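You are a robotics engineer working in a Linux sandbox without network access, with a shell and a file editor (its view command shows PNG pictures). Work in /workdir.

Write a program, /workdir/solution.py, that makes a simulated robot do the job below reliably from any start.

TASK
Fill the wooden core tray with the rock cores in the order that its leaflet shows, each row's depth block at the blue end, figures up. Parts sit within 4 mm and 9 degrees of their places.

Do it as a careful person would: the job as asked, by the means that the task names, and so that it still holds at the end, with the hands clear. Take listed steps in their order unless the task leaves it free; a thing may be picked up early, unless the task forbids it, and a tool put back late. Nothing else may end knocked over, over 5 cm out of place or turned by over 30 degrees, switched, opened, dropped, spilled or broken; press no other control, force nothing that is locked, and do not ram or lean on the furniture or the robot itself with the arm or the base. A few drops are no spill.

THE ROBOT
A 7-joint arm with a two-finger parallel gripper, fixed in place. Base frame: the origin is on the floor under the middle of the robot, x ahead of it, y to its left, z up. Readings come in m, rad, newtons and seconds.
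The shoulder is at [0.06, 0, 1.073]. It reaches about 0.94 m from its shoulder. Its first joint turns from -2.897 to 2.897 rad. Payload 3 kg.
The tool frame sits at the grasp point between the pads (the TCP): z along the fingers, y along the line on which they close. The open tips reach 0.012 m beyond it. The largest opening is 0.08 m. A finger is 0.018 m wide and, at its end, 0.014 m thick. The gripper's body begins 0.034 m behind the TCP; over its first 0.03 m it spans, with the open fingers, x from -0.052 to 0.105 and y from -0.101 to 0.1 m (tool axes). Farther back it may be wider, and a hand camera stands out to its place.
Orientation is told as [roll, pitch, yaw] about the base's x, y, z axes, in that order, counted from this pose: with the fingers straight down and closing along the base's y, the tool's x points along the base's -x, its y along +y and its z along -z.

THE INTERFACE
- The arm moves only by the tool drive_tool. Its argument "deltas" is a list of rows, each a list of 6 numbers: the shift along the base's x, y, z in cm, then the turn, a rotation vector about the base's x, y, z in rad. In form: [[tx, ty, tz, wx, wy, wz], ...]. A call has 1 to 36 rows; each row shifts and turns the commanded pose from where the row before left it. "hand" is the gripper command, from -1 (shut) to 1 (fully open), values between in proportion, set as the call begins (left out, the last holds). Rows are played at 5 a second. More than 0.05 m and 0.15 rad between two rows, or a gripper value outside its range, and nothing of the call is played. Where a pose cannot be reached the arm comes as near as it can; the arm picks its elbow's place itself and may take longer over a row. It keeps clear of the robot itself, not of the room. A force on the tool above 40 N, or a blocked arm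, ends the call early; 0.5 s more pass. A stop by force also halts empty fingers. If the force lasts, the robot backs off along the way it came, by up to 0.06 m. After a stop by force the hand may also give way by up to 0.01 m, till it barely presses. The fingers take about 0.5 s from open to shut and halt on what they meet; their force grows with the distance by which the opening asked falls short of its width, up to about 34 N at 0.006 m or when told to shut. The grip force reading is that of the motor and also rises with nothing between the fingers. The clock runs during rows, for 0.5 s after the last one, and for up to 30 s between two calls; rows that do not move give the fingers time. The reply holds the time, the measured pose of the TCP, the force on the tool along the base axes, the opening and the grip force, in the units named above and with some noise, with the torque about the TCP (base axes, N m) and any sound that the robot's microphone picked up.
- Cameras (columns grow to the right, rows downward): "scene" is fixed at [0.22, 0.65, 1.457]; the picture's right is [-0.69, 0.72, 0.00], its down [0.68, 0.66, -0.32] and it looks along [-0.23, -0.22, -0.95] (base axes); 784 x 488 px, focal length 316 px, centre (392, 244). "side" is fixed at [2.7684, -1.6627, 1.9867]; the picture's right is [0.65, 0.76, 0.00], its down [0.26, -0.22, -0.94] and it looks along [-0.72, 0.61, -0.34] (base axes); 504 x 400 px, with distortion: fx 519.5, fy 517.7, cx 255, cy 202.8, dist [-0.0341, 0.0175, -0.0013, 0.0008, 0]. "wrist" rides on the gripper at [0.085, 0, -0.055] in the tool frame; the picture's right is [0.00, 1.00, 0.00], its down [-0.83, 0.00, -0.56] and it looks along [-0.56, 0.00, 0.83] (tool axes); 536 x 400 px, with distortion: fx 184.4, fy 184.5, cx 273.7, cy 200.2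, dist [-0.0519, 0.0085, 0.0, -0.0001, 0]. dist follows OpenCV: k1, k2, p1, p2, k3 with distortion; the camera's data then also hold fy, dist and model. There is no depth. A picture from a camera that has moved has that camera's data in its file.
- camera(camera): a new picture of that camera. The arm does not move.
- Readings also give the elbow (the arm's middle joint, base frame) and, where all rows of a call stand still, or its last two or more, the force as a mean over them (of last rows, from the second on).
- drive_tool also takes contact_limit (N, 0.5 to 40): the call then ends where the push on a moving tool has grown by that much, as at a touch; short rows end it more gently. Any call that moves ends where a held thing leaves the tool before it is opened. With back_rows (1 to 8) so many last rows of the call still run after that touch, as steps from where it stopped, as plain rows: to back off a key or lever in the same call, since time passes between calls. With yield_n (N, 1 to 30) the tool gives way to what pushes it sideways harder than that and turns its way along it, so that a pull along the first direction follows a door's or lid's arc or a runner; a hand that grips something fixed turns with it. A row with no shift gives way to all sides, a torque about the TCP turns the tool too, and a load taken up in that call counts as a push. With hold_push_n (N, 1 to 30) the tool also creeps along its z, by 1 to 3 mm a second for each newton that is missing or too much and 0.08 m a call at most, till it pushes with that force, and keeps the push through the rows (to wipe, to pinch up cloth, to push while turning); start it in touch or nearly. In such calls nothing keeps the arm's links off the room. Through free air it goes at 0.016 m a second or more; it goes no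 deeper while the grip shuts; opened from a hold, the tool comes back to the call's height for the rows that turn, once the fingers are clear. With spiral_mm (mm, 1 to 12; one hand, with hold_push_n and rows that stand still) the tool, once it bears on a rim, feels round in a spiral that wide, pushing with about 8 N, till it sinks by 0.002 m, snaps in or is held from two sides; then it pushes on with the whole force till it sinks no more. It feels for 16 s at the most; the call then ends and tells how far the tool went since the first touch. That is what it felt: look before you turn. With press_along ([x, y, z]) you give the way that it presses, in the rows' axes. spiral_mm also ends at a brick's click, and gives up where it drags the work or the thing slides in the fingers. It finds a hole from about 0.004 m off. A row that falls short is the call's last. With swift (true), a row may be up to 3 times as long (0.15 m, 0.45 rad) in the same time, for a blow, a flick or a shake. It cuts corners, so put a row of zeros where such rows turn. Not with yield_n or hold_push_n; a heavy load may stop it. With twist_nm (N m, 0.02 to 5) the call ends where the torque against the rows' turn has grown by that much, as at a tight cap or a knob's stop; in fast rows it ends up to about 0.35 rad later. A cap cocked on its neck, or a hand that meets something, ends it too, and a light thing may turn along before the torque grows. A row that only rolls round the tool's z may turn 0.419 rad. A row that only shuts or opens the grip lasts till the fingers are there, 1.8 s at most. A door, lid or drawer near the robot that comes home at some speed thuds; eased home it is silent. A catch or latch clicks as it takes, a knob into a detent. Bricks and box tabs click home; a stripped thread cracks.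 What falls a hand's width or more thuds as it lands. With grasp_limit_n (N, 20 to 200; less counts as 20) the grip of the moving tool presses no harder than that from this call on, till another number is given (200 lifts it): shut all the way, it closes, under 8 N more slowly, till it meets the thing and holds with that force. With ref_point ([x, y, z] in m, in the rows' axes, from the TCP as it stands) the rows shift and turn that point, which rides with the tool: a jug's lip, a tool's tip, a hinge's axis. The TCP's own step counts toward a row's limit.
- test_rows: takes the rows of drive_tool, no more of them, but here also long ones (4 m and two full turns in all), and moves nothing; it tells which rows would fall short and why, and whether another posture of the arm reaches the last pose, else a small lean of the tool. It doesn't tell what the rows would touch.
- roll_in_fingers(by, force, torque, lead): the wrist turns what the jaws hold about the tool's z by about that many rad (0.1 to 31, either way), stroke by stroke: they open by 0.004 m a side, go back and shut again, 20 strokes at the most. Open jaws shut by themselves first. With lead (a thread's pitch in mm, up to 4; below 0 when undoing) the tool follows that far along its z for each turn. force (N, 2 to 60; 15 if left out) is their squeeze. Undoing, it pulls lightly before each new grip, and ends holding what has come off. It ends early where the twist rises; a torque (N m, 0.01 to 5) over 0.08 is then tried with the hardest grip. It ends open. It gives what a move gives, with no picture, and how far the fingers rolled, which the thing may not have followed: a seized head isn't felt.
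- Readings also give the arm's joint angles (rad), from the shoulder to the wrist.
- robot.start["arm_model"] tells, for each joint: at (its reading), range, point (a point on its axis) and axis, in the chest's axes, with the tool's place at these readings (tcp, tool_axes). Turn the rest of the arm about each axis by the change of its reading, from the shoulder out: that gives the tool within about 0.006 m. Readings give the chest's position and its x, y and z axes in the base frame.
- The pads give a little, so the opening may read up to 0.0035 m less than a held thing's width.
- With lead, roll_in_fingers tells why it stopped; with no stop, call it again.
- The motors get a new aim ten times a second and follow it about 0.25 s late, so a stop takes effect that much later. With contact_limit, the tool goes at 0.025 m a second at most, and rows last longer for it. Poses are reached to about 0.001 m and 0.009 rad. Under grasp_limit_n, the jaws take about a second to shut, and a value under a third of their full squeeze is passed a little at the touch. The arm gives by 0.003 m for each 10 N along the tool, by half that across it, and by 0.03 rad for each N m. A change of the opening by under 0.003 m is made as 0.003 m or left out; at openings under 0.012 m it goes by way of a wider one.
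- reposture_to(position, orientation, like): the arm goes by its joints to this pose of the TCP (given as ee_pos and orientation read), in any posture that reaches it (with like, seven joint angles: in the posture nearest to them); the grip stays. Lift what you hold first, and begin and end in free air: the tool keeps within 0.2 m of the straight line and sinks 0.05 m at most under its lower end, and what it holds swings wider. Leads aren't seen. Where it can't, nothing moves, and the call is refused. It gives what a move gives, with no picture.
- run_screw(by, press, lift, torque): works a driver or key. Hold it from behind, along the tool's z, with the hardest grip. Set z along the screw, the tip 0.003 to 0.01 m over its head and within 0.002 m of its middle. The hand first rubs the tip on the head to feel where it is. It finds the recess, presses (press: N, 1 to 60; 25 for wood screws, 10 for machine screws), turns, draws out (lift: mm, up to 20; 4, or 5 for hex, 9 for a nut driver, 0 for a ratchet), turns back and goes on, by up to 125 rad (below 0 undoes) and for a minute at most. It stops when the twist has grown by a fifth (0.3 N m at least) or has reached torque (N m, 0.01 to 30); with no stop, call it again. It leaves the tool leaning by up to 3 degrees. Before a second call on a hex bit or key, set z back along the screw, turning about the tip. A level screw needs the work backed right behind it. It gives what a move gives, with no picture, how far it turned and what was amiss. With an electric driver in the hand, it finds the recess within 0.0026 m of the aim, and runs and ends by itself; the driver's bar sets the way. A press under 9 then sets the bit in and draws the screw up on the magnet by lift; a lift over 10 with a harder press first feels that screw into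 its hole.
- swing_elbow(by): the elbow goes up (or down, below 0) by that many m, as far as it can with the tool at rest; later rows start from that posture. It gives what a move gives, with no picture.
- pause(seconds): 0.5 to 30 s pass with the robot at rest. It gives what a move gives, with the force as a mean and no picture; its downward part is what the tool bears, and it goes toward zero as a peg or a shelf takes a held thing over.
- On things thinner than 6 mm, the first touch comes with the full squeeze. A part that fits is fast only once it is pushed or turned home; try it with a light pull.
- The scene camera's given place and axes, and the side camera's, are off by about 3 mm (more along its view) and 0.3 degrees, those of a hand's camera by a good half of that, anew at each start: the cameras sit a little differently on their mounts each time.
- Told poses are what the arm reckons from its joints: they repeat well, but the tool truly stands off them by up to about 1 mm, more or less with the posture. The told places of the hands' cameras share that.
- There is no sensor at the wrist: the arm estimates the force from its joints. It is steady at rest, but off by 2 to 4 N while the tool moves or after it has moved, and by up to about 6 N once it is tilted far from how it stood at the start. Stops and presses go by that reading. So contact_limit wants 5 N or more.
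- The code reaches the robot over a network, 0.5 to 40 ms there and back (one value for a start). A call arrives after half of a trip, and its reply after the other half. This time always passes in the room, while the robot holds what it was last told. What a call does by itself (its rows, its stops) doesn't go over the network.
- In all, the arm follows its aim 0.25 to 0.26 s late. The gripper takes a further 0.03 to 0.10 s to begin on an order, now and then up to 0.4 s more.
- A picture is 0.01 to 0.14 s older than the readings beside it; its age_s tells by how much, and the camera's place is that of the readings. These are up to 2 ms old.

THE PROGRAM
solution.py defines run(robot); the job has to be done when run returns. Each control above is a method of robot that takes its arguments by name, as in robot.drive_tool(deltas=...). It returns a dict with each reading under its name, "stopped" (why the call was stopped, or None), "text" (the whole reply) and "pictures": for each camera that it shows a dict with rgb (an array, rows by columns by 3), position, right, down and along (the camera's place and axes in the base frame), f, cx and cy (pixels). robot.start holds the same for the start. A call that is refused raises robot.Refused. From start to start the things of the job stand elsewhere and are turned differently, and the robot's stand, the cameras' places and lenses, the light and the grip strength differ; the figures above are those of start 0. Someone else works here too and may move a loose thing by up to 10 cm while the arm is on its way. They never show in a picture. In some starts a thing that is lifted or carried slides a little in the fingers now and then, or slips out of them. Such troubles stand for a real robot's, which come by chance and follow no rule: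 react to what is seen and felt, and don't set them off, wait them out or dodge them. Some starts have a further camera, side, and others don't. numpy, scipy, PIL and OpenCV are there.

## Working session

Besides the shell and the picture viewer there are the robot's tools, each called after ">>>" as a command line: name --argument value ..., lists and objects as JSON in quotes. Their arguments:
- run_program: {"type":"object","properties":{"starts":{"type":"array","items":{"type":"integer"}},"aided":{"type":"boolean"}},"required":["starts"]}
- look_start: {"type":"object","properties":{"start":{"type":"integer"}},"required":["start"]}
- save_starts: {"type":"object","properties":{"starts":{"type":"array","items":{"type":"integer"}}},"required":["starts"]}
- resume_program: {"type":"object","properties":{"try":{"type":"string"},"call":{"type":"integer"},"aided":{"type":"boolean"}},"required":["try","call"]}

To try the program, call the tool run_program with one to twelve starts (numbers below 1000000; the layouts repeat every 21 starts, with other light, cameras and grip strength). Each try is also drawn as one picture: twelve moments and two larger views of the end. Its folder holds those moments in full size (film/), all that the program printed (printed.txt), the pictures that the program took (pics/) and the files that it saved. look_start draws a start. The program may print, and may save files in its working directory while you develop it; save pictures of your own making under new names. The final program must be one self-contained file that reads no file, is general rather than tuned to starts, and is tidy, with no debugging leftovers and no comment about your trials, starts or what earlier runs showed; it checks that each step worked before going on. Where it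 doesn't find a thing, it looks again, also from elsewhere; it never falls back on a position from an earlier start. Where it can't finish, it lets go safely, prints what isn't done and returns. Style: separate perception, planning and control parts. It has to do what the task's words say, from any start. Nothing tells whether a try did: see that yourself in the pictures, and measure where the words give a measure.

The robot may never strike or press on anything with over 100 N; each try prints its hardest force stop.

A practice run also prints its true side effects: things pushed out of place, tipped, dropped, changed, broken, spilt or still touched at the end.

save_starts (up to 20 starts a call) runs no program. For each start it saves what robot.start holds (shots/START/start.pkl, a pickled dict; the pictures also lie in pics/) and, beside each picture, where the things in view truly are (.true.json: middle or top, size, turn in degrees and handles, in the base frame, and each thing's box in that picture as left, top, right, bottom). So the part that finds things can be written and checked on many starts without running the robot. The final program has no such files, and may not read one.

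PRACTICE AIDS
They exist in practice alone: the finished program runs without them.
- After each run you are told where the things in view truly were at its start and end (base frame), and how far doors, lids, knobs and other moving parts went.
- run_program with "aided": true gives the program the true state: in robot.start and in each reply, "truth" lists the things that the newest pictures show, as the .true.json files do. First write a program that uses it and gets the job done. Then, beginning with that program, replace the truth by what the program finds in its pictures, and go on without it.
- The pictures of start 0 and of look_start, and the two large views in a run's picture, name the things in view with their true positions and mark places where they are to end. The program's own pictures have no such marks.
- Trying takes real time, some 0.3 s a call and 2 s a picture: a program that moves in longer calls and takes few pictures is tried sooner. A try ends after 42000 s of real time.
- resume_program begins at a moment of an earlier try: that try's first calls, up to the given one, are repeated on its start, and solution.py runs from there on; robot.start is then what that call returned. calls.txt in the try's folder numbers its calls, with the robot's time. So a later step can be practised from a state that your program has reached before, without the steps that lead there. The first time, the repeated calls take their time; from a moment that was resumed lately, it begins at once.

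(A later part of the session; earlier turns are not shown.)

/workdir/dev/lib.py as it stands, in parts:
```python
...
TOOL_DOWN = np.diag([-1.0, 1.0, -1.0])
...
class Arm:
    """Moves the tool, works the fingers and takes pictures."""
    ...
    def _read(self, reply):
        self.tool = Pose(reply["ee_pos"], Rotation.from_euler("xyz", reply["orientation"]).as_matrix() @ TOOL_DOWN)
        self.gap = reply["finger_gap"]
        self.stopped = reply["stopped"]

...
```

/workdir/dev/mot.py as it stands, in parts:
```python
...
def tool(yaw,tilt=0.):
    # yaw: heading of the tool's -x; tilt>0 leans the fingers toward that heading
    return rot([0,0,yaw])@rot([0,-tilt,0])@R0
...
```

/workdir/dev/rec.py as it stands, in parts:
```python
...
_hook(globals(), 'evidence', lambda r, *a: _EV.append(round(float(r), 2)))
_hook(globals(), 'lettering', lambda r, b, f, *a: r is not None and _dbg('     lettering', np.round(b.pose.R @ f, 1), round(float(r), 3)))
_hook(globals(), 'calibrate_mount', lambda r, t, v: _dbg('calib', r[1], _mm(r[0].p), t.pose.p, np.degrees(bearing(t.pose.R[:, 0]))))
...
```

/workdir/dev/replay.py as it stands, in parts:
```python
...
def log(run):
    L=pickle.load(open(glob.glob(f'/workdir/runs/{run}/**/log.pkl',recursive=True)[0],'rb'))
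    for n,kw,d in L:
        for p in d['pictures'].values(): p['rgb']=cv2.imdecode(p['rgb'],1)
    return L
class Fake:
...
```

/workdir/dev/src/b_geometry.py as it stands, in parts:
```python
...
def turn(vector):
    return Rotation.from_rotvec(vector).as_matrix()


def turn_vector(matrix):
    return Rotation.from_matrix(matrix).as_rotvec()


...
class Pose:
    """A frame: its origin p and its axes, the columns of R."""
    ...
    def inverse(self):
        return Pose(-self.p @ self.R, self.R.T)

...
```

```bash
cd /workdir/dev && cat > rel.py <<'E'
from replay import *
import sys
np.set_printoptions(suppress=True)
L=log(sys.argv[1]); arm=Arm(Fake(L)); tray=None; a,b=int(sys.argv[2]),int(sys.argv[3])
T={}
for l in open(f'/workdir/runs/{sys.argv[1]}/dbg.txt'):
    if l[0]=='[' and 'lettering' not in l: T.setdefault(int(l[1:l.index(']')]),[]).append(l[l.index(']')+1:].strip()[:150])
for i,(n,kw,d) in enumerate(L):
    st=d.get('notes',{}).get('state')
    if st and st['tray']: tray=Pose(*st['tray'])
    if 'ee_pos' in d and tray and a<=i<=b:
        arm._read(d); t=tray.inverse()@arm.tool
        print('%d p %s z %.4f rot %s gap %.1f F %s %s'%(i,(t.p[:2]*1000).round(1),arm.tool.p[2],np.degrees(turn_vector(t.R@(TOOL_DOWN@turn(Z*np.pi)).T)).round(1),arm.gap*1000,(np.array(d['ft_force'])@tray.R).round(1),'STOP' if d['stopped'] else ''))
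    if a<=i<=b:
        for l in T.get(i,[]): print('      ',i,l)
E
python rel.py 009_start4 12 12; python rel.py 009_start4 64 106; python rel.py 009_start4 240 256
```

```text
       12 calib 0.7364000082015991 [-0.0, 0.0, 4.0] [0.6617, 0.2368, 0.7397] -44.8554
       12 leaflet [0.8472, 0.4455, 0.8746]
       64 confirm whit True 1 [1.0] err [0.6, 0.1, 3.2]
65 p [ -82.2 -158.8] z 0.8164 rot [   0.2    0.3 -115.9] gap 79.9 F [-1.2  0.8  0.1] 
       66 confirm whit True 2 [0.87] err [0.4, 0.6, 1.0]
67 p [ -81.9 -158.7] z 0.8163 rot [  -0.4    0.2 -116.5] gap 50.0 F [-0.8  0.8  0.1] 
68 p [ -82.8 -158. ] z 0.7725 rot [  -0.1   -0.4 -116.1] gap 50.0 F [-0.3  0.7  1.9] 
69 p [ -82.8 -157.9] z 0.7724 rot [  -0.    -0.3 -115.7] gap 36.0 F [0.1 0.9 2.3] 
70 p [ -82.3 -158. ] z 0.8349 rot [  -0.    -0.3 -115.7] gap 36.0 F [-1.1  1.6  0.2] 
       70 PICKED whit tilt 0 w [36.0, 50.0, 36.0] grip [-2.6, -0.0, 12.4] twist -0.1 direct True
71 p [-136.9  -54.5] z 0.8349 rot [ 0.1  0.2 -0.2] gap 36.0 F [-0.4  1.1  2.2] 
       72 held True 0.66 0.95 [2.0, -0.6, 0.8, -0.7, -13.4, -0.2] err [-0.2, 0.7, 0.5] err [1.9, 0.1, 1.3]
73 p [-136.8  -54.9] z 0.8292 rot [-0.2  0.6 -0.2] gap 36.0 F [-1.2  1.8  1.1] 
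74 p [-139.2  -54. ] z 0.8145 rot [0.2 0.9 0.4] gap 36.0 F [-0.6  0.9  1.1] 
75 p [-139.1  -53.8] z 0.8129 rot [0.2 0.9 0.4] gap 36.0 F [0.1 1.1 2.8] STOP
       75 short stopped in row 3: the force on the tool changed by as much as was asked; the commanded pose now lies on the row's line, as far along as the tool
76 p [-138.9  -54.2] z 0.8347 rot [0.2 0.9 0.4] gap 36.0 F [-0.2  3.   0.5] 
77 p [-138.9  -54.1] z 0.8345 rot [ 0.2  0.9 -0.2] gap 36.0 F [-0.6  2.9  0.3] 
       78 held True 0.95 0.94 [0.2, -0.1, 0.0, -0.6, 14.4, -0.5] err [1.9, -0.2, 1.9] err [2.0, -0.3, 2.0]
79 p [-135.   -54.5] z 0.8296 rot [-0.2  0.6 -0.2] gap 36.0 F [-0.8  0.1  0.7] 
80 p [-138.  -55.] z 0.8136 rot [0.1 0.9 0.4] gap 36.0 F [-0.8  1.6  2.3] 
81 p [-137.4  -54. ] z 0.7874 rot [ 0.2  0.5 -0.2] gap 36.0 F [-1.1  1.3  4.6] 
82 p [-137.4  -54. ] z 0.7875 rot [ 0.2  0.5 -0.2] gap 40.0 F [-0.8  1.4  0.8] 
83 p [-137.7  -54.3] z 0.8143 rot [ 0.2  0.5 -0.2] gap 40.0 F [-1.1  0.   0.9] 
84 p [-137.6  -54.1] z 0.8168 rot [ 0.2  0.5 -0.2] gap 40.0 F [-0.8  1.   0.5] 
85 p [-201.   -70.8] z 0.8459 rot [  2.1 -17.   14.6] gap 79.9 F [1.8 1.6 1.2] 
       86 confirm whit True 1 [1.0] err [-0.3, 0.2, 5.3]
       86 SEAT whit [-0.8, 0.7, 5.6] 0.3 deg
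87 p [-202.5  -68.7] z 0.8613 rot [  2.1 -17.   14.6] gap 79.9 F [0.2 1.3 0.7] 
       88 confirm whit True 1 [1.0] err [-0.1, 0.3, 6.5]
       88 confirm yell True 1 [0.98] err [-1.2, -1.9, 4.7]
89 p [-137.2  -54.9] z 0.8220 rot [-0.1 -0.   0.1] gap 79.9 F [0.2 0.4 0.7] 
       90 confirm whit True 2 [0.75] err [-0.1, -0.0, 6.5]
       90 confirm yell True 2 [0.82] err [-0.7, -1.5, 3.1]
91 p [-137.5  -54.7] z 0.8222 rot [-0.  -0.1 -0.9] gap 40.0 F [1.6 0.9 0.5] 
92 p [-137.1  -54.5] z 0.7928 rot [-0.  -0.1 -0.9] gap 40.0 F [-1.1 -0.1  1.7] 
93 p [-137.1  -54.5] z 0.7929 rot [ 0.  -0.  -0.9] gap 35.3 F [-1.1 -0.2  1.5] 
94 p [-137.4  -53.6] z 0.8353 rot [-0.  -0.1 -0.9] gap 35.3 F [-0.7  0.9 -1.1] 
       94 PICKED whit tilt 0 w [36.0, 40.0, 35.3] grip [-3.0, 0.0, 12.4] twist 1.8 direct True
95 p [-136.3  -55.8] z 0.8346 rot [ 0.2  0.1 -0. ] gap 35.3 F [-0.7  0.3  1.6] 
       96 held True 0.44 0.95 [1.7, -0.3, -4.6, 0.6, -15.1, 0.6] err [0.7, 0.1, 6.2] err [2.4, -0.2, 1.5]
97 p [-135.   -54.3] z 0.8347 rot [0.2 1.  0.1] gap 35.3 F [-1.6  0.1  1.6] 
98 p [-138.6  -55.3] z 0.8197 rot [-0.2  0.7  0.1] gap 35.3 F [0.6 1.7 1.8] 
99 p [-138.4  -54.7] z 0.8186 rot [-0.2  0.7  0.1] gap 35.3 F [0.9 1.7 2.4] STOP
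       99 short stopped in row 3: the force on the tool changed by as much as was asked; the commanded pose now lies on the row's line, as far along as the tool
100 p [-138.5  -55.2] z 0.8400 rot [-0.2  0.7  0.1] gap 35.3 F [-1.3  1.3 -0.5] 
101 p [-137.2  -54.5] z 0.8399 rot [ 0.1  1.  -0.4] gap 35.3 F [0.  1.8 1.1] 
       102 held True 0.93 0.92 [-0.3, -0.1, -0.5, 0.9, -3.3, 0.8] err [2.7, -0.3, 1.9] err [2.4, -0.4, 1.4]
103 p [-134.7  -54. ] z 0.8343 rot [-0.   0.9  0.1] gap 35.3 F [-0.4  0.5  1.3] 
104 p [-136.8  -55.6] z 0.8199 rot [-0.   0.9  0.1] gap 35.3 F [-0.3  2.1  1.5] 
105 p [-137.2  -54.5] z 0.8187 rot [-0.   0.9  0.2] gap 35.3 F [-1.1  1.6  2.6] STOP
       105 short stopped in row 3: the force on the tool changed by as much as was asked; the commanded pose now lies on the row's line, as far along as the tool
106 p [-137.   -55.1] z 0.8402 rot [-0.   0.9  0.1] gap 35.3 F [ 0.2  0.1 -0.3] 
240 p [-83.3  56.2] z 0.8163 rot [-0.1  2.3 -0.1] gap 39.6 F [-0.4  0.4 -0.6] 
241 p [-143.2   39.5] z 0.8451 rot [  2.4 -16.9  15. ] gap 79.6 F [1.5 1.3 0.6] 
       242 confirm red True 1 [0.86] err [3.5, -0.2, 7.0]
       242 confirm sand95 True 1 [0.98] err [-1.2, -0.5, 2.2]
       242 SEAT sand95 [-0.4, 0.9, 2.6] 0.0 deg
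243 p [ 262.1 -152.4] z 0.8387 rot [ -7.7 -15.9 -48.6] gap 79.6 F [-0.1  0.   1.8] 
       244 confirm sand40 True 1 [0.93] err [-0.2, -0.3, -2.3]
245 p [ 303.3 -201. ] z 0.8172 rot [  0.2  -0.3 -64.2] gap 79.6 F [-0.6  1.5  1. ] 
       246 confirm sand40 True 2 [0.97] err [0.3, -0.1, -1.6]
247 p [ 302.9 -201.2] z 0.8164 rot [  1.    2.  -64.2] gap 49.7 F [-0.6  1.6  2.1] 
248 p [ 302.7 -201. ] z 0.7621 rot [  1.    2.  -64.2] gap 49.7 F [-1.4  0.9  1.8] 
249 p [ 302.8 -201. ] z 0.7622 rot [  1.4   1.8 -64.2] gap 35.6 F [-1.6  1.8  1.4] 
250 p [ 302.8 -201. ] z 0.8289 rot [  1.4   1.8 -64.2] gap 35.6 F [-1.6  1.5 -0.7] 
       250 PICKED sand40 tilt 2 w [36.0, 50.0, 35.6] grip [0.2, -0.0, 5.7] twist 1.4 direct True
251 p [-12.3  54.1] z 0.8267 rot [-0.1  0.3  0.1] gap 35.6 F [ 0.1  0.3 -1.5] 
       252 held True 0.73 0.95 [2.5, -0.6, 3.9, -0.0, -152.4, 0.2] err [-0.4, -0.0, -1.0] err [2.5, -0.6, 2.5]
       252 PUT_IN FAILED
       252 ASIDE sand40 [-0.0204, -0.1539, 0.0206]
253 p [ -20.  -153.2] z 0.8245 rot [-0.3  8.6 -0. ] gap 35.6 F [ 0.2  1.6 -1.1] 
254 p [ -18.8 -154. ] z 0.7642 rot [0.1 8.8 0. ] gap 35.6 F [-2.  0.  2.] STOP
       254 short stopped in row 17: the force on the tool changed by as much as was asked; the commanded pose now lies on the row's line, as far along as the too
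255 p [ -18.7 -153.9] z 0.7642 rot [0.1 8.8 0. ] gap 43.6 F [-1.4  0.3  1. ] 
256 p [ -19.6 -153.6] z 0.8179 rot [-0.   8.8  0.1] gap 43.6 F [-0.1  1.2  0.4] 
```

```bash
cd /workdir/dev && wc -l src/* && cat build.sh && cat src/a_head.py src/b_geometry.py src/c_view.py
```

```text
   54 src/a_head.py
  273 src/b_geometry.py
   92 src/c_view.py
   94 src/d_edges.py
   54 src/e_furniture.py
  174 src/f_parts.py
  208 src/g_scene.py
   69 src/h_paths.py
  280 src/i_planner.py
   64 src/k_control.py
  284 src/m_job.py
 1646 total
#!/bin/bash
# usage: build.sh [final]
cd /workdir/dev
cat src/*.py > lib.py
if [ "$1" = final ]; then cp lib.py ../solution.py; else cat lib.py rec.py > ../solution.py; fi
"""Fills the core tray with its depth blocks and rock cores as the leaflet shows.

Parts of this file: the things of the job, geometry, perception, planning, control, and the job
itself. Lengths are in m, angles in rad, poses in the base frame unless said otherwise.
"""
import copy
import functools
import itertools

import cv2
import numpy as np
from scipy import ndimage
from scipy.spatial.transform import Rotation

# ======================================================================================
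# The things of the job
# ======================================================================================

TABLE_Z = 0.74
CORE_RADIUS = 0.018
BLOCK_HALF = np.array([0.009, 0.018, 0.019])  # the figures are on its +z face
LEAFLET_HALF = np.array([0.210, 0.1485, 0.0005])  # printed on its +z face
LEAFLET_SLOPE = np.radians(60)

# Tray frame: origin under its middle, x from the blue end along the rows, z up.
ROW_LENGTH = 0.300
ROW_PITCH = 0.055
WALL = 0.015
FLOOR_TOP, DIVIDER_TOP, END_TOP = 0.015, 0.029, 0.041
TRAY_HALF = np.array([ROW_LENGTH / 2 + WALL, 1.5 * ROW_PITCH + WALL / 2])

# The leaflet's plan: for each row, from the tray's +y side on, the colour of its depth block and
# then its cores, counted from the blue end.
PLAN = (
    ("red", ("sandstone", 0.095), ("sandstone", 0.040), ("sandstone", 0.065), ("limestone", 0.072)),
    ("yellow", ("limestone", 0.048), ("limestone", 0.096), ("schist", 0.048), ("schist", 0.080)),
    ("white", ("basalt", 0.068), ("basalt", 0.040), ("granite", 0.040), ("granite", 0.072), ("gneiss", 0.052)),
)

# Lightness, redness and yellowness against the table top (see Palette): mean and spread.
COLOURS = {
    "red": ((-0.70, 0.630, -0.015), (0.50, 0.170, 0.035)),
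    "yellow": ((-0.60, 0.135, 0.850), (0.38, 0.032, 0.220)),
    "white": ((-0.10, 0.000, 0.000), (0.30, 0.016, 0.020)),
    "sandstone": ((-0.80, 0.342, 0.373), (0.32, 0.036, 0.058)),
    "limestone": ((-0.20, 0.055, 0.156), (0.30, 0.019, 0.026)),
    "schist": ((-0.68, -0.220, 0.119), (0.32, 0.045, 0.035)),
    "basalt": ((-1.20, -0.048, -0.122), (0.30, 0.024, 0.032)),
    "granite": ((-0.48, 0.281, 0.011), (0.38, 0.032, 0.030)),
    "gneiss": ((-0.54, -0.055, -0.093), (0.25, 0.019, 0.024)),
    "wood": ((-0.52, 0.125, 0.185), (0.30, 0.028, 0.052)),
    "blue": ((-0.70, -0.177, -0.384), (0.32, 0.055, 0.080)),
}
LOOK_ALIKES = {"basalt": "gneiss", "gneiss": "basalt", "red": "granite"}

# ======================================================================================
# Geometry
# ======================================================================================

X, Y, Z = np.eye(3)


def norm(v):
    return np.linalg.norm(v, axis=-1)


def unit(v):
    return v / np.maximum(norm(v), 1e-12)[..., None]


def turn(vector):
    return Rotation.from_rotvec(vector).as_matrix()


def turn_vector(matrix):
    return Rotation.from_matrix(matrix).as_rotvec()


def turn_onto(a, b):
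    """The shortest turn that takes direction a to direction b."""
    return turn(unit(np.cross(a, b)) * np.arctan2(norm(np.cross(a, b)), a @ b))


def frame(y, z):
    return np.stack(np.broadcast_arrays(np.cross(y, z), y, z), -1)


def heading(angle):
    return np.array([np.cos(angle), np.sin(angle), 0.0])


def bearing(v):
    return np.arctan2(v[1], v[0])


def at_height(point, z):
    return np.array([point[0], point[1], z])


def lattice(*axes):
    return np.stack(np.meshgrid(*axes, indexing="ij"), -1).reshape(-1, len(axes))


class Pose:
    """A frame: its origin p and its axes, the columns of R."""

    def __init__(self, p=(0.0, 0.0, 0.0), R=np.eye(3)):
        self.p = np.array(p, float)
        self.R = np.array(R, float)

    def __matmul__(self, other):
        return Pose(self.outer(other.p), self.R @ other.R)

    def inverse(self):
        return Pose(-self.p @ self.R, self.R.T)

    def outer(self, points):
        return points @ self.R.T + self.p

    def inner(self, points):
        return (points - self.p) @ self.R

    def shifted(self, shift):
        return Pose(self.p + shift, self.R)

    def nudged(self, step):
        """Shifted by step[:3] and turned by step[3:], both in its own axes."""
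        return self @ Pose(step[:3], turn(step[3:]))

    def step_to(self, other):
        return np.r_[self.inner(other.p), turn_vector(self.R.T @ other.R)]


def dot(a, b):
    return np.sum(a * b, -1)


def spread_along(half, spacing):
    """A column of evenly spaced places between -half and half."""
    return np.linspace(-half, half, max(2, int(2 * half / spacing)) + 2)[1:-1, None]


def joined(pieces):
    """Joins pieces of outline, each given as points, their directions and a count of faces."""
    batch = np.broadcast_shapes(*[np.shape(column)[:-2] for piece in pieces for column in piece])
    pieces = [np.broadcast_arrays(*piece, np.zeros(batch + (1, 3)))[:3] for piece in pieces]
    points, runs, faces = [np.concatenate(column, -2) for column in zip(*pieces)]
    return points, runs, faces[..., 0]


class Box:
    """A box about `middle`, square to the frame that it is given in."""

    def __init__(self, half, middle=(0.0, 0.0, 0.0), chamfer=0.0):
        self.chamfer = chamfer
        self.half = np.array(half, float)
        self.middle = np.array(middle, float)

    def depth(self, eye, rays):
        """Multiple of each ray at which it enters the shape; infinite where it misses."""
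        eye = eye - self.middle.astype(rays.dtype)
        near, far = -np.inf, np.inf
        for k, half in enumerate(self.half.tolist()):
            slope = 1 / np.where(rays[..., k] == 0, 1e-12, rays[..., k])
            middle, reach = -eye[..., k] * slope, half * np.abs(slope)
            near, far = np.maximum(near, middle - reach), np.minimum(far, middle + reach)
        return np.where((near < far) & (near > 0), near, np.inf)

    def distance(self, points):
        beyond = np.abs(points - self.middle) - self.half
        return norm(np.maximum(beyond, 0)) + np.minimum(beyond.max(-1), 0)

    def edges(self, eye, spacing):
        """Points on the edges, their directions, and how many faces next to them the eye sees."""
        eye = (eye - self.middle)[..., None, None, :]
        pieces = []
        for k, a, b in itertools.product(range(3), (-1, 1), (-1, 1)):
            sides, run = np.roll([0, a, b], k), np.eye(3)[k]
            points = self.middle + sides * (self.half - self.chamfer / 2) + run * spread_along(self.half[k], spacing)
            pieces.append((points, run, np.sum(sides * eye > self.half, -1)))
        return joined(pieces)

    def extent(self, way):
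        """How far the shape reaches from its middle in a direction."""
        return np.abs(way) @ self.half

    def surface(self, spacing=0.009):
        grid = lattice(*[np.linspace(-1, 1, 2 + int(2 * half / spacing)) for half in self.half])
        return self.middle + grid[np.abs(grid).max(1) == 1] * self.half


class Cylinder:
    """A core: its axis is x."""

    ROUGHNESS = (0.0011, 0.0002)  # by which its broken ends and its side look smaller than they are

    def __init__(self, length):
        self.half = np.array([length / 2, CORE_RADIUS, CORE_RADIUS])

    def depth(self, eye, rays):
        a = rays[..., 1] ** 2 + rays[..., 2] ** 2 + 1e-12
        b = rays[..., 1] * eye[..., 1] + rays[..., 2] * eye[..., 2]
        square = b * b - a * (eye[..., 1] ** 2 + eye[..., 2] ** 2 - CORE_RADIUS ** 2)
        root = np.sqrt(np.maximum(square, 0))
        slope = 1 / np.where(rays[..., 0] == 0, 1e-12, rays[..., 0])
        middle, reach = -eye[..., 0] * slope, float(self.half[0]) * np.abs(slope)
        near = np.maximum((-b - root) / a, middle - reach)
        far = np.minimum((-b + root) / a, middle + reach)
        return np.where((near < far) & (near > 0), near, np.inf)

    def distance(self, points):
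        along = np.abs(points[..., 0]) - self.half[0]
        across = np.hypot(points[..., 1], points[..., 2]) - CORE_RADIUS
        outside = np.hypot(np.maximum(along, 0), np.maximum(across, 0))
        return outside + np.minimum(np.maximum(along, across), 0)

    @staticmethod
    def _spokes(angles):
        return np.stack([0 * angles, np.cos(angles), np.sin(angles)], -1)

    def edges(self, eye, spacing):
        half, radius = self.half[:2] - self.ROUGHNESS
        eye = eye[..., None, :]
        spokes = self._spokes(np.arange(0, 2 * np.pi, spacing / radius))
        in_front = (dot(spokes, eye) > radius)[..., None].astype(int)
        pieces = [(end * half * X + radius * spokes, np.cross(X, spokes), in_front + (end * eye[..., :1] > half))
                  for end in (-1, 1)]
        grazing = np.arccos(radius / np.maximum(norm(eye[..., 1:]), radius))
        for side in (-1, 1):
            flank = radius * self._spokes(np.arctan2(eye[..., 2], eye[..., 1]) + side * grazing)
            pieces.append((flank + X * spread_along(half, spacing), X, 1))
        return joined(pieces)

    def extent(self, way):
        return np.abs(way[..., 0]) * self.half[0] + norm(way[..., 1:]) * CORE_RADIUS

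    def surface(self):
        ring = CORE_RADIUS * self._spokes(np.arange(16) * np.pi / 8)
        return np.vstack([ring + X * x for x in np.linspace(-1, 1, 7) * self.half[0]])


class TrayShape:
    """The tray's floor, its four long walls and its two ends."""

    def __init__(self):
        self.floor = Box([*TRAY_HALF, FLOOR_TOP / 2], Z * FLOOR_TOP / 2)
        self.dividers = [Box([ROW_LENGTH / 2, WALL / 2, DIVIDER_TOP / 2],
                             [0, k * ROW_PITCH, DIVIDER_TOP / 2]) for k in (-1.5, -0.5, 0.5, 1.5)]
        self.ends = [Box([WALL / 2, TRAY_HALF[1], END_TOP / 2],
                         [k * (ROW_LENGTH + WALL) / 2, 0, END_TOP / 2]) for k in (-1, 1)]
        self.boxes = [self.floor] + self.dividers + self.ends
        self.half = np.array([*TRAY_HALF, END_TOP])

    def depth(self, eye, rays):
        return np.min([box.depth(eye, rays) for box in self.boxes], 0)

    def distance(self, points):
        return np.min([box.distance(points) for box in self.boxes], 0)

    def edges(self, eye, spacing):
        """The long upper edges of all walls, which show from anywhere above."""
        pieces = []
        for boxes, along, across, sparse in ((self.dividers, X, Y, 3), (self.ends, Y, X, 1)):
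            for box, side in itertools.product(boxes, (-1, 1)):
                middle = box.middle + (Z + side * across) * box.half
                pieces.append((middle + along * spread_along(along @ box.half, spacing * sparse), along, 1))
        return joined(pieces)

    def extent(self, way):
        return 0 * way[..., 0]


class Body:
    """A shape at a pose; the pose is None while it is not known."""

    def __init__(self, shape, pose=None):
        self.shape = shape
        self.pose = pose

    def depth(self, eye, rays):
        return self.shape.depth(self.pose.inner(eye), rays @ self.pose.R)

    def distance(self, points):
        return self.shape.distance(self.pose.inner(points))

    def at(self, pose):
        twin = copy.copy(self)
        twin.pose = pose
        return twin


def nearest_depth(bodies, eye, rays):
    depth = np.full(rays.shape[:-1], np.inf)
    for body in bodies:
        depth = np.minimum(depth, body.depth(eye, rays))
    return depth


class Part(Body):
    """A core or a depth block, and its place in the tray."""

    def __init__(self, material, length=None):
        self.is_core = length is not None
        super().__init__(Cylinder(length) if self.is_core else Box(BLOCK_HALF, chamfer=0.0007))
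        self.material = material
        self.name = f"{1000 * length:.0f} mm {material} core" if self.is_core else f"{material} depth block"
        self.length = 2 * self.shape.half[0]
        self.place = None
        self.last_seen = None

    def points(self):
        return self.pose.outer(self.shape.surface())

    def bottom(self):
        return self.pose.p[2] - self.shape.extent(self.pose.R[2])


def planned_parts():
    """All parts in the order of the leaflet's steps, evenly spaced along their rows."""
    rows = [[Part(colour)] + [Part(*core) for core in cores] for colour, *cores in PLAN]
    for row, y in zip(rows, (ROW_PITCH, 0, -ROW_PITCH)):
        gap = (ROW_LENGTH - sum(part.length for part in row)) / (len(row) + 1)
        x = -ROW_LENGTH / 2
        for part in row:
            x += gap + part.length
            part.place = np.array([x - part.length / 2, y, FLOOR_TOP + part.shape.half[2]])
    return [rows[k][0] for k in (1, 0, 2)] + [core for row in rows for core in row[1:]]


# ======================================================================================
# Perception: pictures
# ======================================================================================

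FINGER_PROFILE = ((0.0120, 0.0145), (-0.006, 0.0170), (-0.021, 0.0265), (-0.036, 0.0265))  # z, thickness
FINGER_HALF_WIDTH = 0.0095


def camera_pose(picture):
    return Pose(picture["position"], np.transpose([picture[k] for k in ("right", "down", "along")]))


def sample(image, pixels, method=cv2.INTER_LINEAR):
    """The image at pixel places (column, row), given in an array of any shape."""
    flat = np.asarray(pixels, np.float32).reshape(-1, 2)
    count, width = len(flat), 256
    padded = np.pad(flat, ((0, width - count % width), (0, 0))).reshape(-1, width, 2)
    values = cv2.remap(image, padded, None, method, borderMode=cv2.BORDER_REPLICATE)
    values = values.reshape((-1,) + image.shape[2:])[:count]
    return values.reshape(pixels.shape[:-1] + image.shape[2:])


class View:
    """One picture with the camera that took it."""

    def __init__(self, picture):
        self.rgb = np.asarray(picture["rgb"], np.float32)
        self.told = self.pose = camera_pose(picture)
        self.focal = np.array([picture["f"], picture.get("fy", picture["f"])])
        self.centre = np.array([picture["cx"], picture["cy"]]) - 0.5
        self.lens = np.array(picture.get("dist", np.zeros(5)), float)
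        self.size = np.array(self.rgb.shape[1::-1])
        self.open = np.pad(np.ones(self.size[::-1] - 4, np.uint8), 2)
        red, green, blue = np.log(self.rgb + 12).transpose(2, 0, 1)
        self.tones = np.dstack([(red + green + blue) / 3, 2 * (red - green), 1.5 * (blue - green)])
        self.tones[..., 1:] = cv2.GaussianBlur(self.tones[..., 1:], (0, 0), 0.7)
        self.blueness = cv2.GaussianBlur(blue - red, (0, 0), 0.7)
        self.likeness, self.hints, self._slants = {}, {}, {}

    def slant(self, blur):
        """Cosine and sine of twice the direction across each edge, fading over `blur` pixels."""
        if blur not in self._slants:
            dx, dy = [cv2.Sobel(self.tones, -1, k, 1 - k, scale=0.25) for k in (1, 0)]
            slant = np.dstack([dot(dx, dx) - dot(dy, dy), 2 * dot(dx, dy)])
            slant *= (self.open / (cv2.dilate(norm(slant), np.ones((3, 3))) + 0.004))[..., None]
            self._slants[blur] = cv2.GaussianBlur(slant, (0, 0), blur) * (0.4 + blur)
        return self._slants[blur]

    def _bend(self, flat):
        k1, k2, p1, p2, k3 = self.lens
        x, y = flat[..., 0], flat[..., 1]
        r2 = np.minimum(x * x + y * y, 6.0)
        scale = 1 + r2 * (k1 + r2 * (k2 + r2 * k3))
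        return np.stack([x * scale + 2 * p1 * x * y + p2 * (r2 + 2 * x * x),
                         y * scale + 2 * p2 * x * y + p1 * (r2 + 2 * y * y)], -1)

    def project(self, points):
        local = self.pose.inner(points)
        flat = np.clip(local[..., :2] / np.maximum(local[..., 2:], 1e-6), -5, 5)
        return self._bend(flat) * self.focal + self.centre

    def rays(self, pixels):
        bent = (pixels - self.centre) / self.focal
        flat = bent
        for _ in range(6):
            flat = flat + bent - self._bend(flat)
        return unit(np.concatenate([flat, np.ones_like(flat[..., :1])], -1)) @ self.pose.R.T

    def on_level(self, pixels, z):
        """Where the pixels' rays come down to height z."""
        rays = self.rays(pixels)
        return self.pose.p + rays * (z - self.pose.p[2]) / np.minimum(rays[..., 2:], -1e-3)

    def shows(self, pixels):
        """Which pixel places lie in the picture and are not covered by the hand."""
        return sample(self.open, pixels, cv2.INTER_NEAREST) > 0

    def cover(self, corners):
        hull = cv2.convexHull(np.round(self.project(corners)).astype(np.int32))
        cv2.fillConvexPoly(self.open, hull, 0)
        cv2.polylines(self.open, [hull], True, 0, 5)

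    def cover_hand(self, tool, gap):
        """Blanks out the fingers and the gripper's body."""
        for side, pair in itertools.product((-1, 1), itertools.pairwise(FINGER_PROFILE)):
            self.cover(tool.outer(np.array([
                (x, side * (gap / 2 + y), z) for z, thickness in pair for y in (0, thickness)
                for x in (-FINGER_HALF_WIDTH, FINGER_HALF_WIDTH + 0.001)])))
        rim = self.project(tool.outer(np.array([0.009, 0, -0.0315])))
        self.open[int(rim[1]) - 2:] = 0
```

```bash
cd /workdir/dev && cat src/d_edges.py src/e_furniture.py
```

```text
# ======================================================================================
# Perception: fitting shapes to edges
# ======================================================================================

class Outline:
    """The edges of a body that one view shows, and where the picture has edges near them."""

    def __init__(self, view, body, others=(), spacing=3.0):
        self.view = view
        eye = body.pose.inner(view.pose.p)
        points, runs, faces = body.shape.edges(eye, max(spacing * norm(eye) / view.focal[0], 0.0012))
        world = body.pose.outer(points)
        ranges = norm(world - view.pose.p)
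        hiding = [body, *others] if isinstance(body.shape, TrayShape) else others
        depth = nearest_depth(hiding, view.pose.p, unit(world - view.pose.p))
        pixels = view.project(world)
        keep = (faces > 0) & view.shows(pixels) & (depth > ranges - 0.0015)
        self.points, self.pixels = points[keep], pixels[keep]
        ahead = view.project(body.pose.outer(self.points + 1e-4 * runs[keep]))
        self.tangents = unit(ahead - self.pixels)
        self.normals = self.tangents[:, ::-1] * (1, -1)
        self.offsets = self.strengths = np.zeros(len(self.points))
        self.slack = np.maximum(0.8, 0.0011 * view.focal[0] / ranges[keep])

    def match(self, reach):
        """Finds for each point the clearest edge within `reach` pixels across the outline."""
        steps = np.arange(-reach - 1, reach + 1.01, 0.5)
        across = self.pixels[:, None] + self.normals[:, None] * steps[:, None]
        profile = sum(sample(self.view.tones, across + k * self.tangents[:, None], cv2.INTER_CUBIC)
                      for k in (-1, 0, 1)) / 3
        slope = norm(profile[:, 2:] - profile[:, :-2])
        before, here, after, steps = slope[:, :-2], slope[:, 1:-1], slope[:, 2:], steps[2:-2]
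        peaks = here * (here >= before) * (here >= after) * self.view.shows(across[:, 2:-2])
        best = np.arange(len(peaks)), np.argmax(np.sqrt(peaks) * np.exp(-(steps / reach) ** 2), 1)
        curve = np.minimum(before[best] - 2 * here[best] + after[best], -1e-6)
        self.offsets = steps[best[1]] + np.clip(0.25 * (before[best] - after[best]) / curve, -0.5, 0.5)
        self.strengths = np.clip((peaks[best] - 0.02) / 0.06, 0, 1)
        return self

    def misses(self, pose):
        """Pixels by which the outline at `pose` lies off the matched edges."""
        moved = self.view.project(pose.outer(self.points)) - self.pixels
        return np.sum(moved * self.normals, 1) - self.offsets


def robust_step(misses, weights, spread, drift, scale):
    """One Gauss-Newton step that shrugs off outliers and holds to a prior `drift` away."""
    base = misses(np.zeros(len(spread)))
    slopes = np.stack([(misses(1e-5 * k) - base) / 1e-5 for k in np.eye(len(spread))], 1) * spread
    step = np.zeros(len(spread))
    for width in scale * np.array([3, 2, 1.5, 1, 1, 1]):
        weighted = slopes.T * weights / (1 + ((base + slopes @ step) / width) ** 2)
        step = -np.linalg.solve(weighted @ slopes + np.eye(len(spread)), weighted @ base + drift / spread)
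    return step * spread


def agreement(outlines):
    """Share of the outlines' points that have an edge right at them."""
    close = np.concatenate([o.strengths * (np.abs(o.offsets) < o.slack) for o in outlines])
    return close.sum() / max(len(close), 20)


def fit_edges(body, views, spread, others=(), reaches=(4, 3, 2, 2)):
    """Moves the body onto the views' edges, by about `spread` at most; gives the agreement."""
    prior, spread = body.pose, np.maximum(spread, 1e-7)
    for reach in reaches:
        outlines = [Outline(view, body, others).match(reach) for view in views]
        step = robust_step(
            lambda step: np.concatenate([o.misses(body.pose.nudged(step)) for o in outlines]),
            np.concatenate([o.strengths for o in outlines]), spread, prior.step_to(body.pose), reach / 5)
        body.pose = body.pose.nudged(step)
    return agreement([Outline(view, body, others).match(2) for view in views])


def calibrate_mount(tray, views):
    """Fits the tray's pose together with how the wrist camera truly sits on its mount."""
    spread = np.array([0.02, 0.02, 0.003, 1e-7, 1e-7, 0.1] + [0.002] * 3 + [0.004] * 3)
    prior, mount = tray.pose, Pose()

    def misses(step):
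        for view in views:
            view.pose = view.told @ mount.nudged(step[6:])
        return np.concatenate([o.misses(tray.pose.nudged(step[:6])) for o in outlines])

    for reach in (5, 4, 3, 2, 2):
        outlines = [Outline(view, tray).match(reach) for view in views]
        drift = np.r_[prior.step_to(tray.pose), Pose().step_to(mount)]
        step = robust_step(misses, np.concatenate([o.strengths for o in outlines]), spread, drift, reach / 5)
        tray.pose, mount = tray.pose.nudged(step[:6]), mount.nudged(step[6:])
        for view in views:
            view.pose = view.told @ mount
    return mount, agreement([Outline(view, tray).match(2) for view in views])


# ======================================================================================
# Perception: tray, table and leaflet
# ======================================================================================

def tray_likeness(view, places):
    """How much a tray at each place (x, y, yaw) looks blue at its end and striped along its rows."""
    along = np.linspace(-0.14, 0.14, 12)

    def mean(image, points):
        spin = turn(places[:, 2:] * Z)
        world = points @ spin.transpose(0, 2, 1) + (places * (1, 1, 0) + Z * TABLE_Z)[:, None]
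        return sample(image, view.project(world)).mean(1)

    end = lattice([-0.162, -0.1575, -0.153], np.linspace(-0.088, 0.088, 15), [END_TOP])
    walls = lattice(along, np.add.outer(np.arange(-1.5, 2) * ROW_PITCH, [-0.004, 0.004]).ravel(), [DIVIDER_TOP])
    rows = lattice(along, np.add.outer(np.arange(-1, 2) * ROW_PITCH, [-0.016, 0.016]).ravel(), [DIVIDER_TOP])
    light = view.tones[..., 0].copy()
    blue = mean(view.blueness, end) - mean(view.blueness, np.vstack([walls, end * (-1, 1, 1)]))
    return np.maximum(blue, 0) * (mean(light, walls) - mean(light, rows))


def search_tray(view, guess, shift=0.03, swing=0.15):
    """The most tray-like pose near a guess, and its likeness."""
    end = guess.outer(-X * TRAY_HALF[0])
    best = np.array([end[0], end[1], bearing(guess.R[:, 0])])
    for scale in (1, 0.25):
        trials = best + lattice(*[np.linspace(-scale, scale, 11)] * 3) * (shift, shift, swing)
        places = trials + TRAY_HALF[0] * np.array([heading(yaw) for yaw in trials[:, 2]])
        likeness = tray_likeness(view, places)
        best, place = trials[likeness.argmax()], places[likeness.argmax()]
    return Pose(at_height(place, TABLE_Z), turn(Z * place[2])), likeness.max()


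def find_tray(view):
    """Looks for the tray by its blue end anywhere in a view; None if it does not show."""
    cell, cells = 0.004, np.arange(-250, 250)
    grid = lattice(cells * cell, cells * cell, [TABLE_Z + END_TOP]).reshape(len(cells), len(cells), 3)
    pixels = view.project(grid)
    neutral = np.percentile(view.blueness, 85)
    labels, _ = ndimage.label(view.shows(pixels) & (sample(view.blueness, pixels) > neutral + 0.2))
    found = [(None, 0.1)]
    for index, box in enumerate(ndimage.find_objects(labels), 1):
        points = grid[box][labels[box] == index]
        if len(points) < 40:
            continue
        variances, axes = np.linalg.eigh(np.cov(points[:, :2].T))
        width, length = np.sqrt(12 * np.abs(variances))
        if 0.13 < length < 0.24 and width < 0.08:
            for yaw in bearing(axes[:, 0]) + np.array([0, np.pi]):
                guess = Pose(points.mean(0) + TRAY_HALF[0] * heading(yaw), turn(Z * yaw))
                found.append(search_tray(view, guess))
    return max(found, key=lambda entry: entry[1])[0]
```

```bash
cd /workdir/dev && cat src/f_parts.py
```

```text
# ======================================================================================
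# Perception: cores and depth blocks
# ======================================================================================

RANDOM = np.random.default_rng(0)


class Palette:
    """Tells materials apart by their colour against that of the table top around the tray."""

    def __init__(self, tray, views):
        around = lattice(np.arange(-0.3, 0.3, 0.004), np.arange(-0.2, 0.2, 0.004), [0])
        around = tray.pose.outer(around[tray.shape.distance(around) > 0.02])
        places = [view.project(around) for view in views]
        rgb = np.vstack([sample(view.rgb, at[view.shows(at)]) for view, at in zip(views, places)])
        rgb = rgb[rgb[:, 2] >= np.median(rgb[:, 2])] + 1
        self.tint = np.median(rgb / rgb[:, 1:2], 0)

    def label(self, view):
        """Gives the view, for each material, a picture of how likely each pixel shows it."""
        rgb = cv2.GaussianBlur(view.rgb, (0, 0), 0.8) / self.tint
        light = rgb[..., 1]
        grey = (view.open > 0) & (np.ptp(rgb, axis=-1) < 0.08 * light) & (light > 0.8 * np.median(light))
        level = np.median(light[grey]) if grey.sum() > 500 else np.percentile(light, 90)
        red, green, blue = np.log(rgb / max(level, 1) + 0.05).transpose(2, 0, 1)
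        light = (red + green + blue) / 3
        colour = (light, red - green + 0.055 * light, green - blue + 0.09 * light)  # shade looks warmer
        odds = {}
        for material, (means, spreads) in COLOURS.items():
            square = sum(((value - mean) / spread) ** 2 for value, mean, spread in zip(colour, means, spreads))
            weight = (3 if material in ("white", "wood") else 1) / float(np.prod(spreads))
            odds[material] = weight * (1 + square / 8) ** -5.5
        total = sum(odds.values()) + 0.02
        view.likeness = {material: (odds[material] + 0.7 * odds.get(LOOK_ALIKES.get(material), 0)) / total
                         for material in COLOURS}
        bright = cv2.morphologyEx(light, cv2.MORPH_TOPHAT, np.ones((35, 35)))
        bright = cv2.morphologyEx(bright * view.likeness["white"], cv2.MORPH_CLOSE, np.ones((7, 7)))
        view.hints = dict(view.likeness, white=np.clip((bright - 0.06) / 0.12, 0, 1))
        return view


def resemblance(shape, material, view, p, R, blur):
    """For poses p, R: how well edges and colour in a view fit the shape, and the view's weight."""
    eye = np.einsum("nji,nj->ni", R, view.pose.p - p)
    points, runs, faces = shape.edges(eye, 0.007 + shape.half.max() / 20)
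    world = p[:, None] + points @ R.transpose(0, 2, 1)
    pixels, middle = view.project(world), view.project(p)[:, None]
    along = view.project(world + 1e-3 * runs @ R.transpose(0, 2, 1)) - pixels
    outward = unit(along)[..., ::-1] * (1, -1)
    outward *= np.sign(dot(outward, pixels - middle))[..., None]
    lengths = norm(along) * (faces > 0)
    seen = lengths * view.shows(pixels)

    def mean(values, weights):
        return dot(values, weights) / (weights.sum(1) + 1e-9)

    slant = sample(view.slant(blur), pixels)
    edge = slant[..., 0] * (outward[..., 0] ** 2 - outward[..., 1] ** 2) + slant[..., 1] * 2 * outward.prod(-1)
    step = outward * (1.5 + 0.001 * view.focal[0] / norm(eye))[:, None, None]
    deep, inside, outside = sample(view.likeness[material], np.array([(pixels + middle) / 2, pixels - step, pixels + step]))
    colour = mean(0.4 * deep + 0.6 * inside - 0.5 * outside, seen * (faces == 1))
    share = seen.sum(1) / (lengths.sum(1) + 1e-9)
    return share * (mean(edge, seen) + colour), share


def search_pose(shape, material, views, p, R, shift, swing, blurs=(2.5,) * 5 + (1.0,) * 6, axes=np.eye(3)):
    """Breeds the poses p, R towards the one at which the views best show the shape."""
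    count = 160
    for scale, blur in zip(np.geomspace(1, 0.08, len(blurs)), blurs):
        p[:, 2] = np.maximum(p[:, 2], TABLE_Z + shape.extent(R[:, 2]))
        fits, shares = np.sum([resemblance(shape, material, view, p, R, blur) for view in views], 0)
        scores = fits / (shares + 0.3)
        best = np.argsort(-scores)[:max(4, int(30 * scale))]
        found = Pose(p[best[0]], R[best[0]])
        parents = np.resize(best, count)
        noise = RANDOM.normal(size=(count, 6)) * scale * (np.arange(count) >= len(best))[:, None]
        p, R = p[parents] + noise[:, :3] * shift @ axes.T, turn(noise[:, 3:] * swing @ axes.T) @ R[parents]
    return found


def likely_spots(material, views, known, count):
    """Places on the table where the views agree on a patch of the material that no known body explains."""
    cell = 0.005
    eyes = np.array([view.pose.p for view in views])
    xs, ys = [np.arange(eyes[:, k].min() - 0.35, eyes[:, k].max() + 0.35, cell) for k in (0, 1)]
    grid = lattice(xs, ys, [TABLE_Z + (0.036 if material == "white" else 0.026)]).reshape(len(xs), len(ys), 3)
    votes, weights = np.zeros((2, len(xs), len(ys)))
    for view in views:
        near = norm(grid - view.pose.p) < 0.5
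        sights = grid[near] - view.pose.p
        pixels = view.project(grid[near])
        weight = view.shows(pixels) * (0.3 * sights[:, 2] / dot(sights, sights)) ** 2
        hint = sample(view.hints[material], pixels) * (weight > 0)
        weight[hint > 0.1] *= np.isinf(nearest_depth(known, view.pose.p, sights[hint > 0.1]))
        votes[near] += weight * hint
        weights[near] += weight
    share = (votes / (weights + 0.15)) ** 2
    patch = ndimage.gaussian_filter(share, 1.5) - ndimage.gaussian_filter(share, 7)
    peaks = (patch == ndimage.maximum_filter(patch, 9)) & (patch > 0.04)
    return grid[peaks][np.argsort(-patch[peaks])[:count]]


def views_of(point, views, count=4):
    """The views that show a point best: from near, from above and clear of the hand."""
    around = point + lattice([-0.02, 0, 0.02], [-0.02, 0, 0.02], [0])
    worth = np.array([view.shows(view.project(around)).mean() ** 2 * (view.pose.p - point)[2]
                      / norm(view.pose.p - point) ** 2.5 for view in views])
    return [views[k] for k in np.argsort(-worth)[:count] if worth[k] > 0.25 * worth.max()]


def guess_pose(part, spot, views):
    """The pose near a spot, lying or standing, at which the part best fits the views."""
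    count = 600
    rests = [0 * X] * 4 + [Y * np.pi / 2] + ([] if part.is_core else [Y * np.pi / 2])
    R = turn(RANDOM.uniform(0, np.pi, (count, 1)) * Z) @ turn(np.resize(rests, (count, 3)))
    p = spot + RANDOM.normal(size=(count, 3)) * (0.012, 0.012, 0)
    p[:, 2] = TABLE_Z + part.shape.extent(R[:, 2]) + np.abs(RANDOM.normal(0, 0.010, count))
    return search_pose(part.shape, part.material, views, p, R, (0.005, 0.005, 0.003), (0.08, 0.08, 0.25))


def evidence(part, views, others):
    """From 0 to 1, how well the views bear out the part's outline and colour at its pose."""
    outlines = [Outline(view, part, others).match(3) for view in views]
    inside, outside = [], []
    for view, outline in zip(views, outlines):
        middle, likeness = view.project(part.pose.p), view.likeness[part.material]
        inside.extend(sample(likeness, middle + 0.7 * (outline.pixels - middle)))
        beyond = outline.pixels + 4 * unit(outline.pixels - middle)
        bare = np.isinf(nearest_depth([part, *others], view.pose.p, view.rays(beyond)))
        outside.extend(sample(likeness, beyond) * bare * (part.material != "white"))
    colour = (np.sum(inside) - 2 * np.sum(outside)) / max(len(inside), 20)
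    return agreement(outlines) * np.sqrt(max(colour, 0))


def settle(part, views, others):
    """Fits the part's pose to the views, level if it is nearly so, and gives the evidence for it."""
    swing = 0.1 if len(views) > 1 else 0.01
    upward = np.abs(part.pose.R[2])
    fit_edges(part, views, np.r_[[0.003] * 3, (swing + 0.1 * upward) * (not part.is_core, 1, 1)], others)
    up = part.pose.R[2]
    level = np.round(up) if abs(up[0]) > 0.5 or not part.is_core else unit(up * (0, 1, 1))
    if norm(up - level) < (0.03 if part.is_core else 0.08):
        part.pose = Pose(part.pose.p, part.pose.R @ turn_onto(level, up))
        fit_edges(part, views, np.r_[[0.002] * 3, 0.05 * np.abs(level)], others, (2, 2))
    return evidence(part, views, others)


def lettering(block, face, views, others):
    """How strongly a face of a block is marked; None where no view shows that face well."""
    half = block.shape.half
    across = [np.eye(3)[k] * half[k] for k in range(3) if not face[k]]
    points = block.pose.outer(face * half + lattice(np.linspace(-0.7, 0.7, 13), np.linspace(-0.8, 0.8, 29)) @ across)
    marks = []
    for view in views:
        sights, pixels = points - view.pose.p, view.project(points)
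        free = view.shows(pixels) & (nearest_depth(others, view.pose.p, sights) > 1)
        if free.mean() > 0.7 and unit(sights.mean(0)) @ block.pose.R @ face < -0.4 and norm(sights[0]) < 0.33:
            light = sample(view.tones, pixels)[:, 0].reshape(13, 29)
            detail = ndimage.gaussian_filter(light, 0.8) - ndimage.gaussian_filter(light, 4)
            marks.append(np.percentile(np.abs(detail).ravel()[free], 70))
    return max(marks, default=None)


def find_leaflet(tray, views):
    """The leaflet, which leans on its stand behind the tray; None if the views do not show it."""
    count, shape = 1500, Box(LEAFLET_HALF)
    R = tray.pose.R @ turn(RANDOM.uniform(-0.45, 0.45, (count, 1)) * Z) @ turn(X * LEAFLET_SLOPE)
    p = tray.pose.outer(RANDOM.uniform((-0.25, 0.19, 0), (0.25, 0.38, 0), (count, 3)))
    p[:, 2] += shape.extent(R[:, 2]) + 0.003
    pose = search_pose(shape, "white", views, p, R, (0.015, 0.015, 0), (0, 0, 0.06), (5.0,) * 7 + (2.0,) * 7)
    leaflet = Body(shape, pose)
    return leaflet if fit_edges(leaflet, views, np.array([0.005] * 3 + [0.02] * 3), [tray]) > 0.65 else None
```

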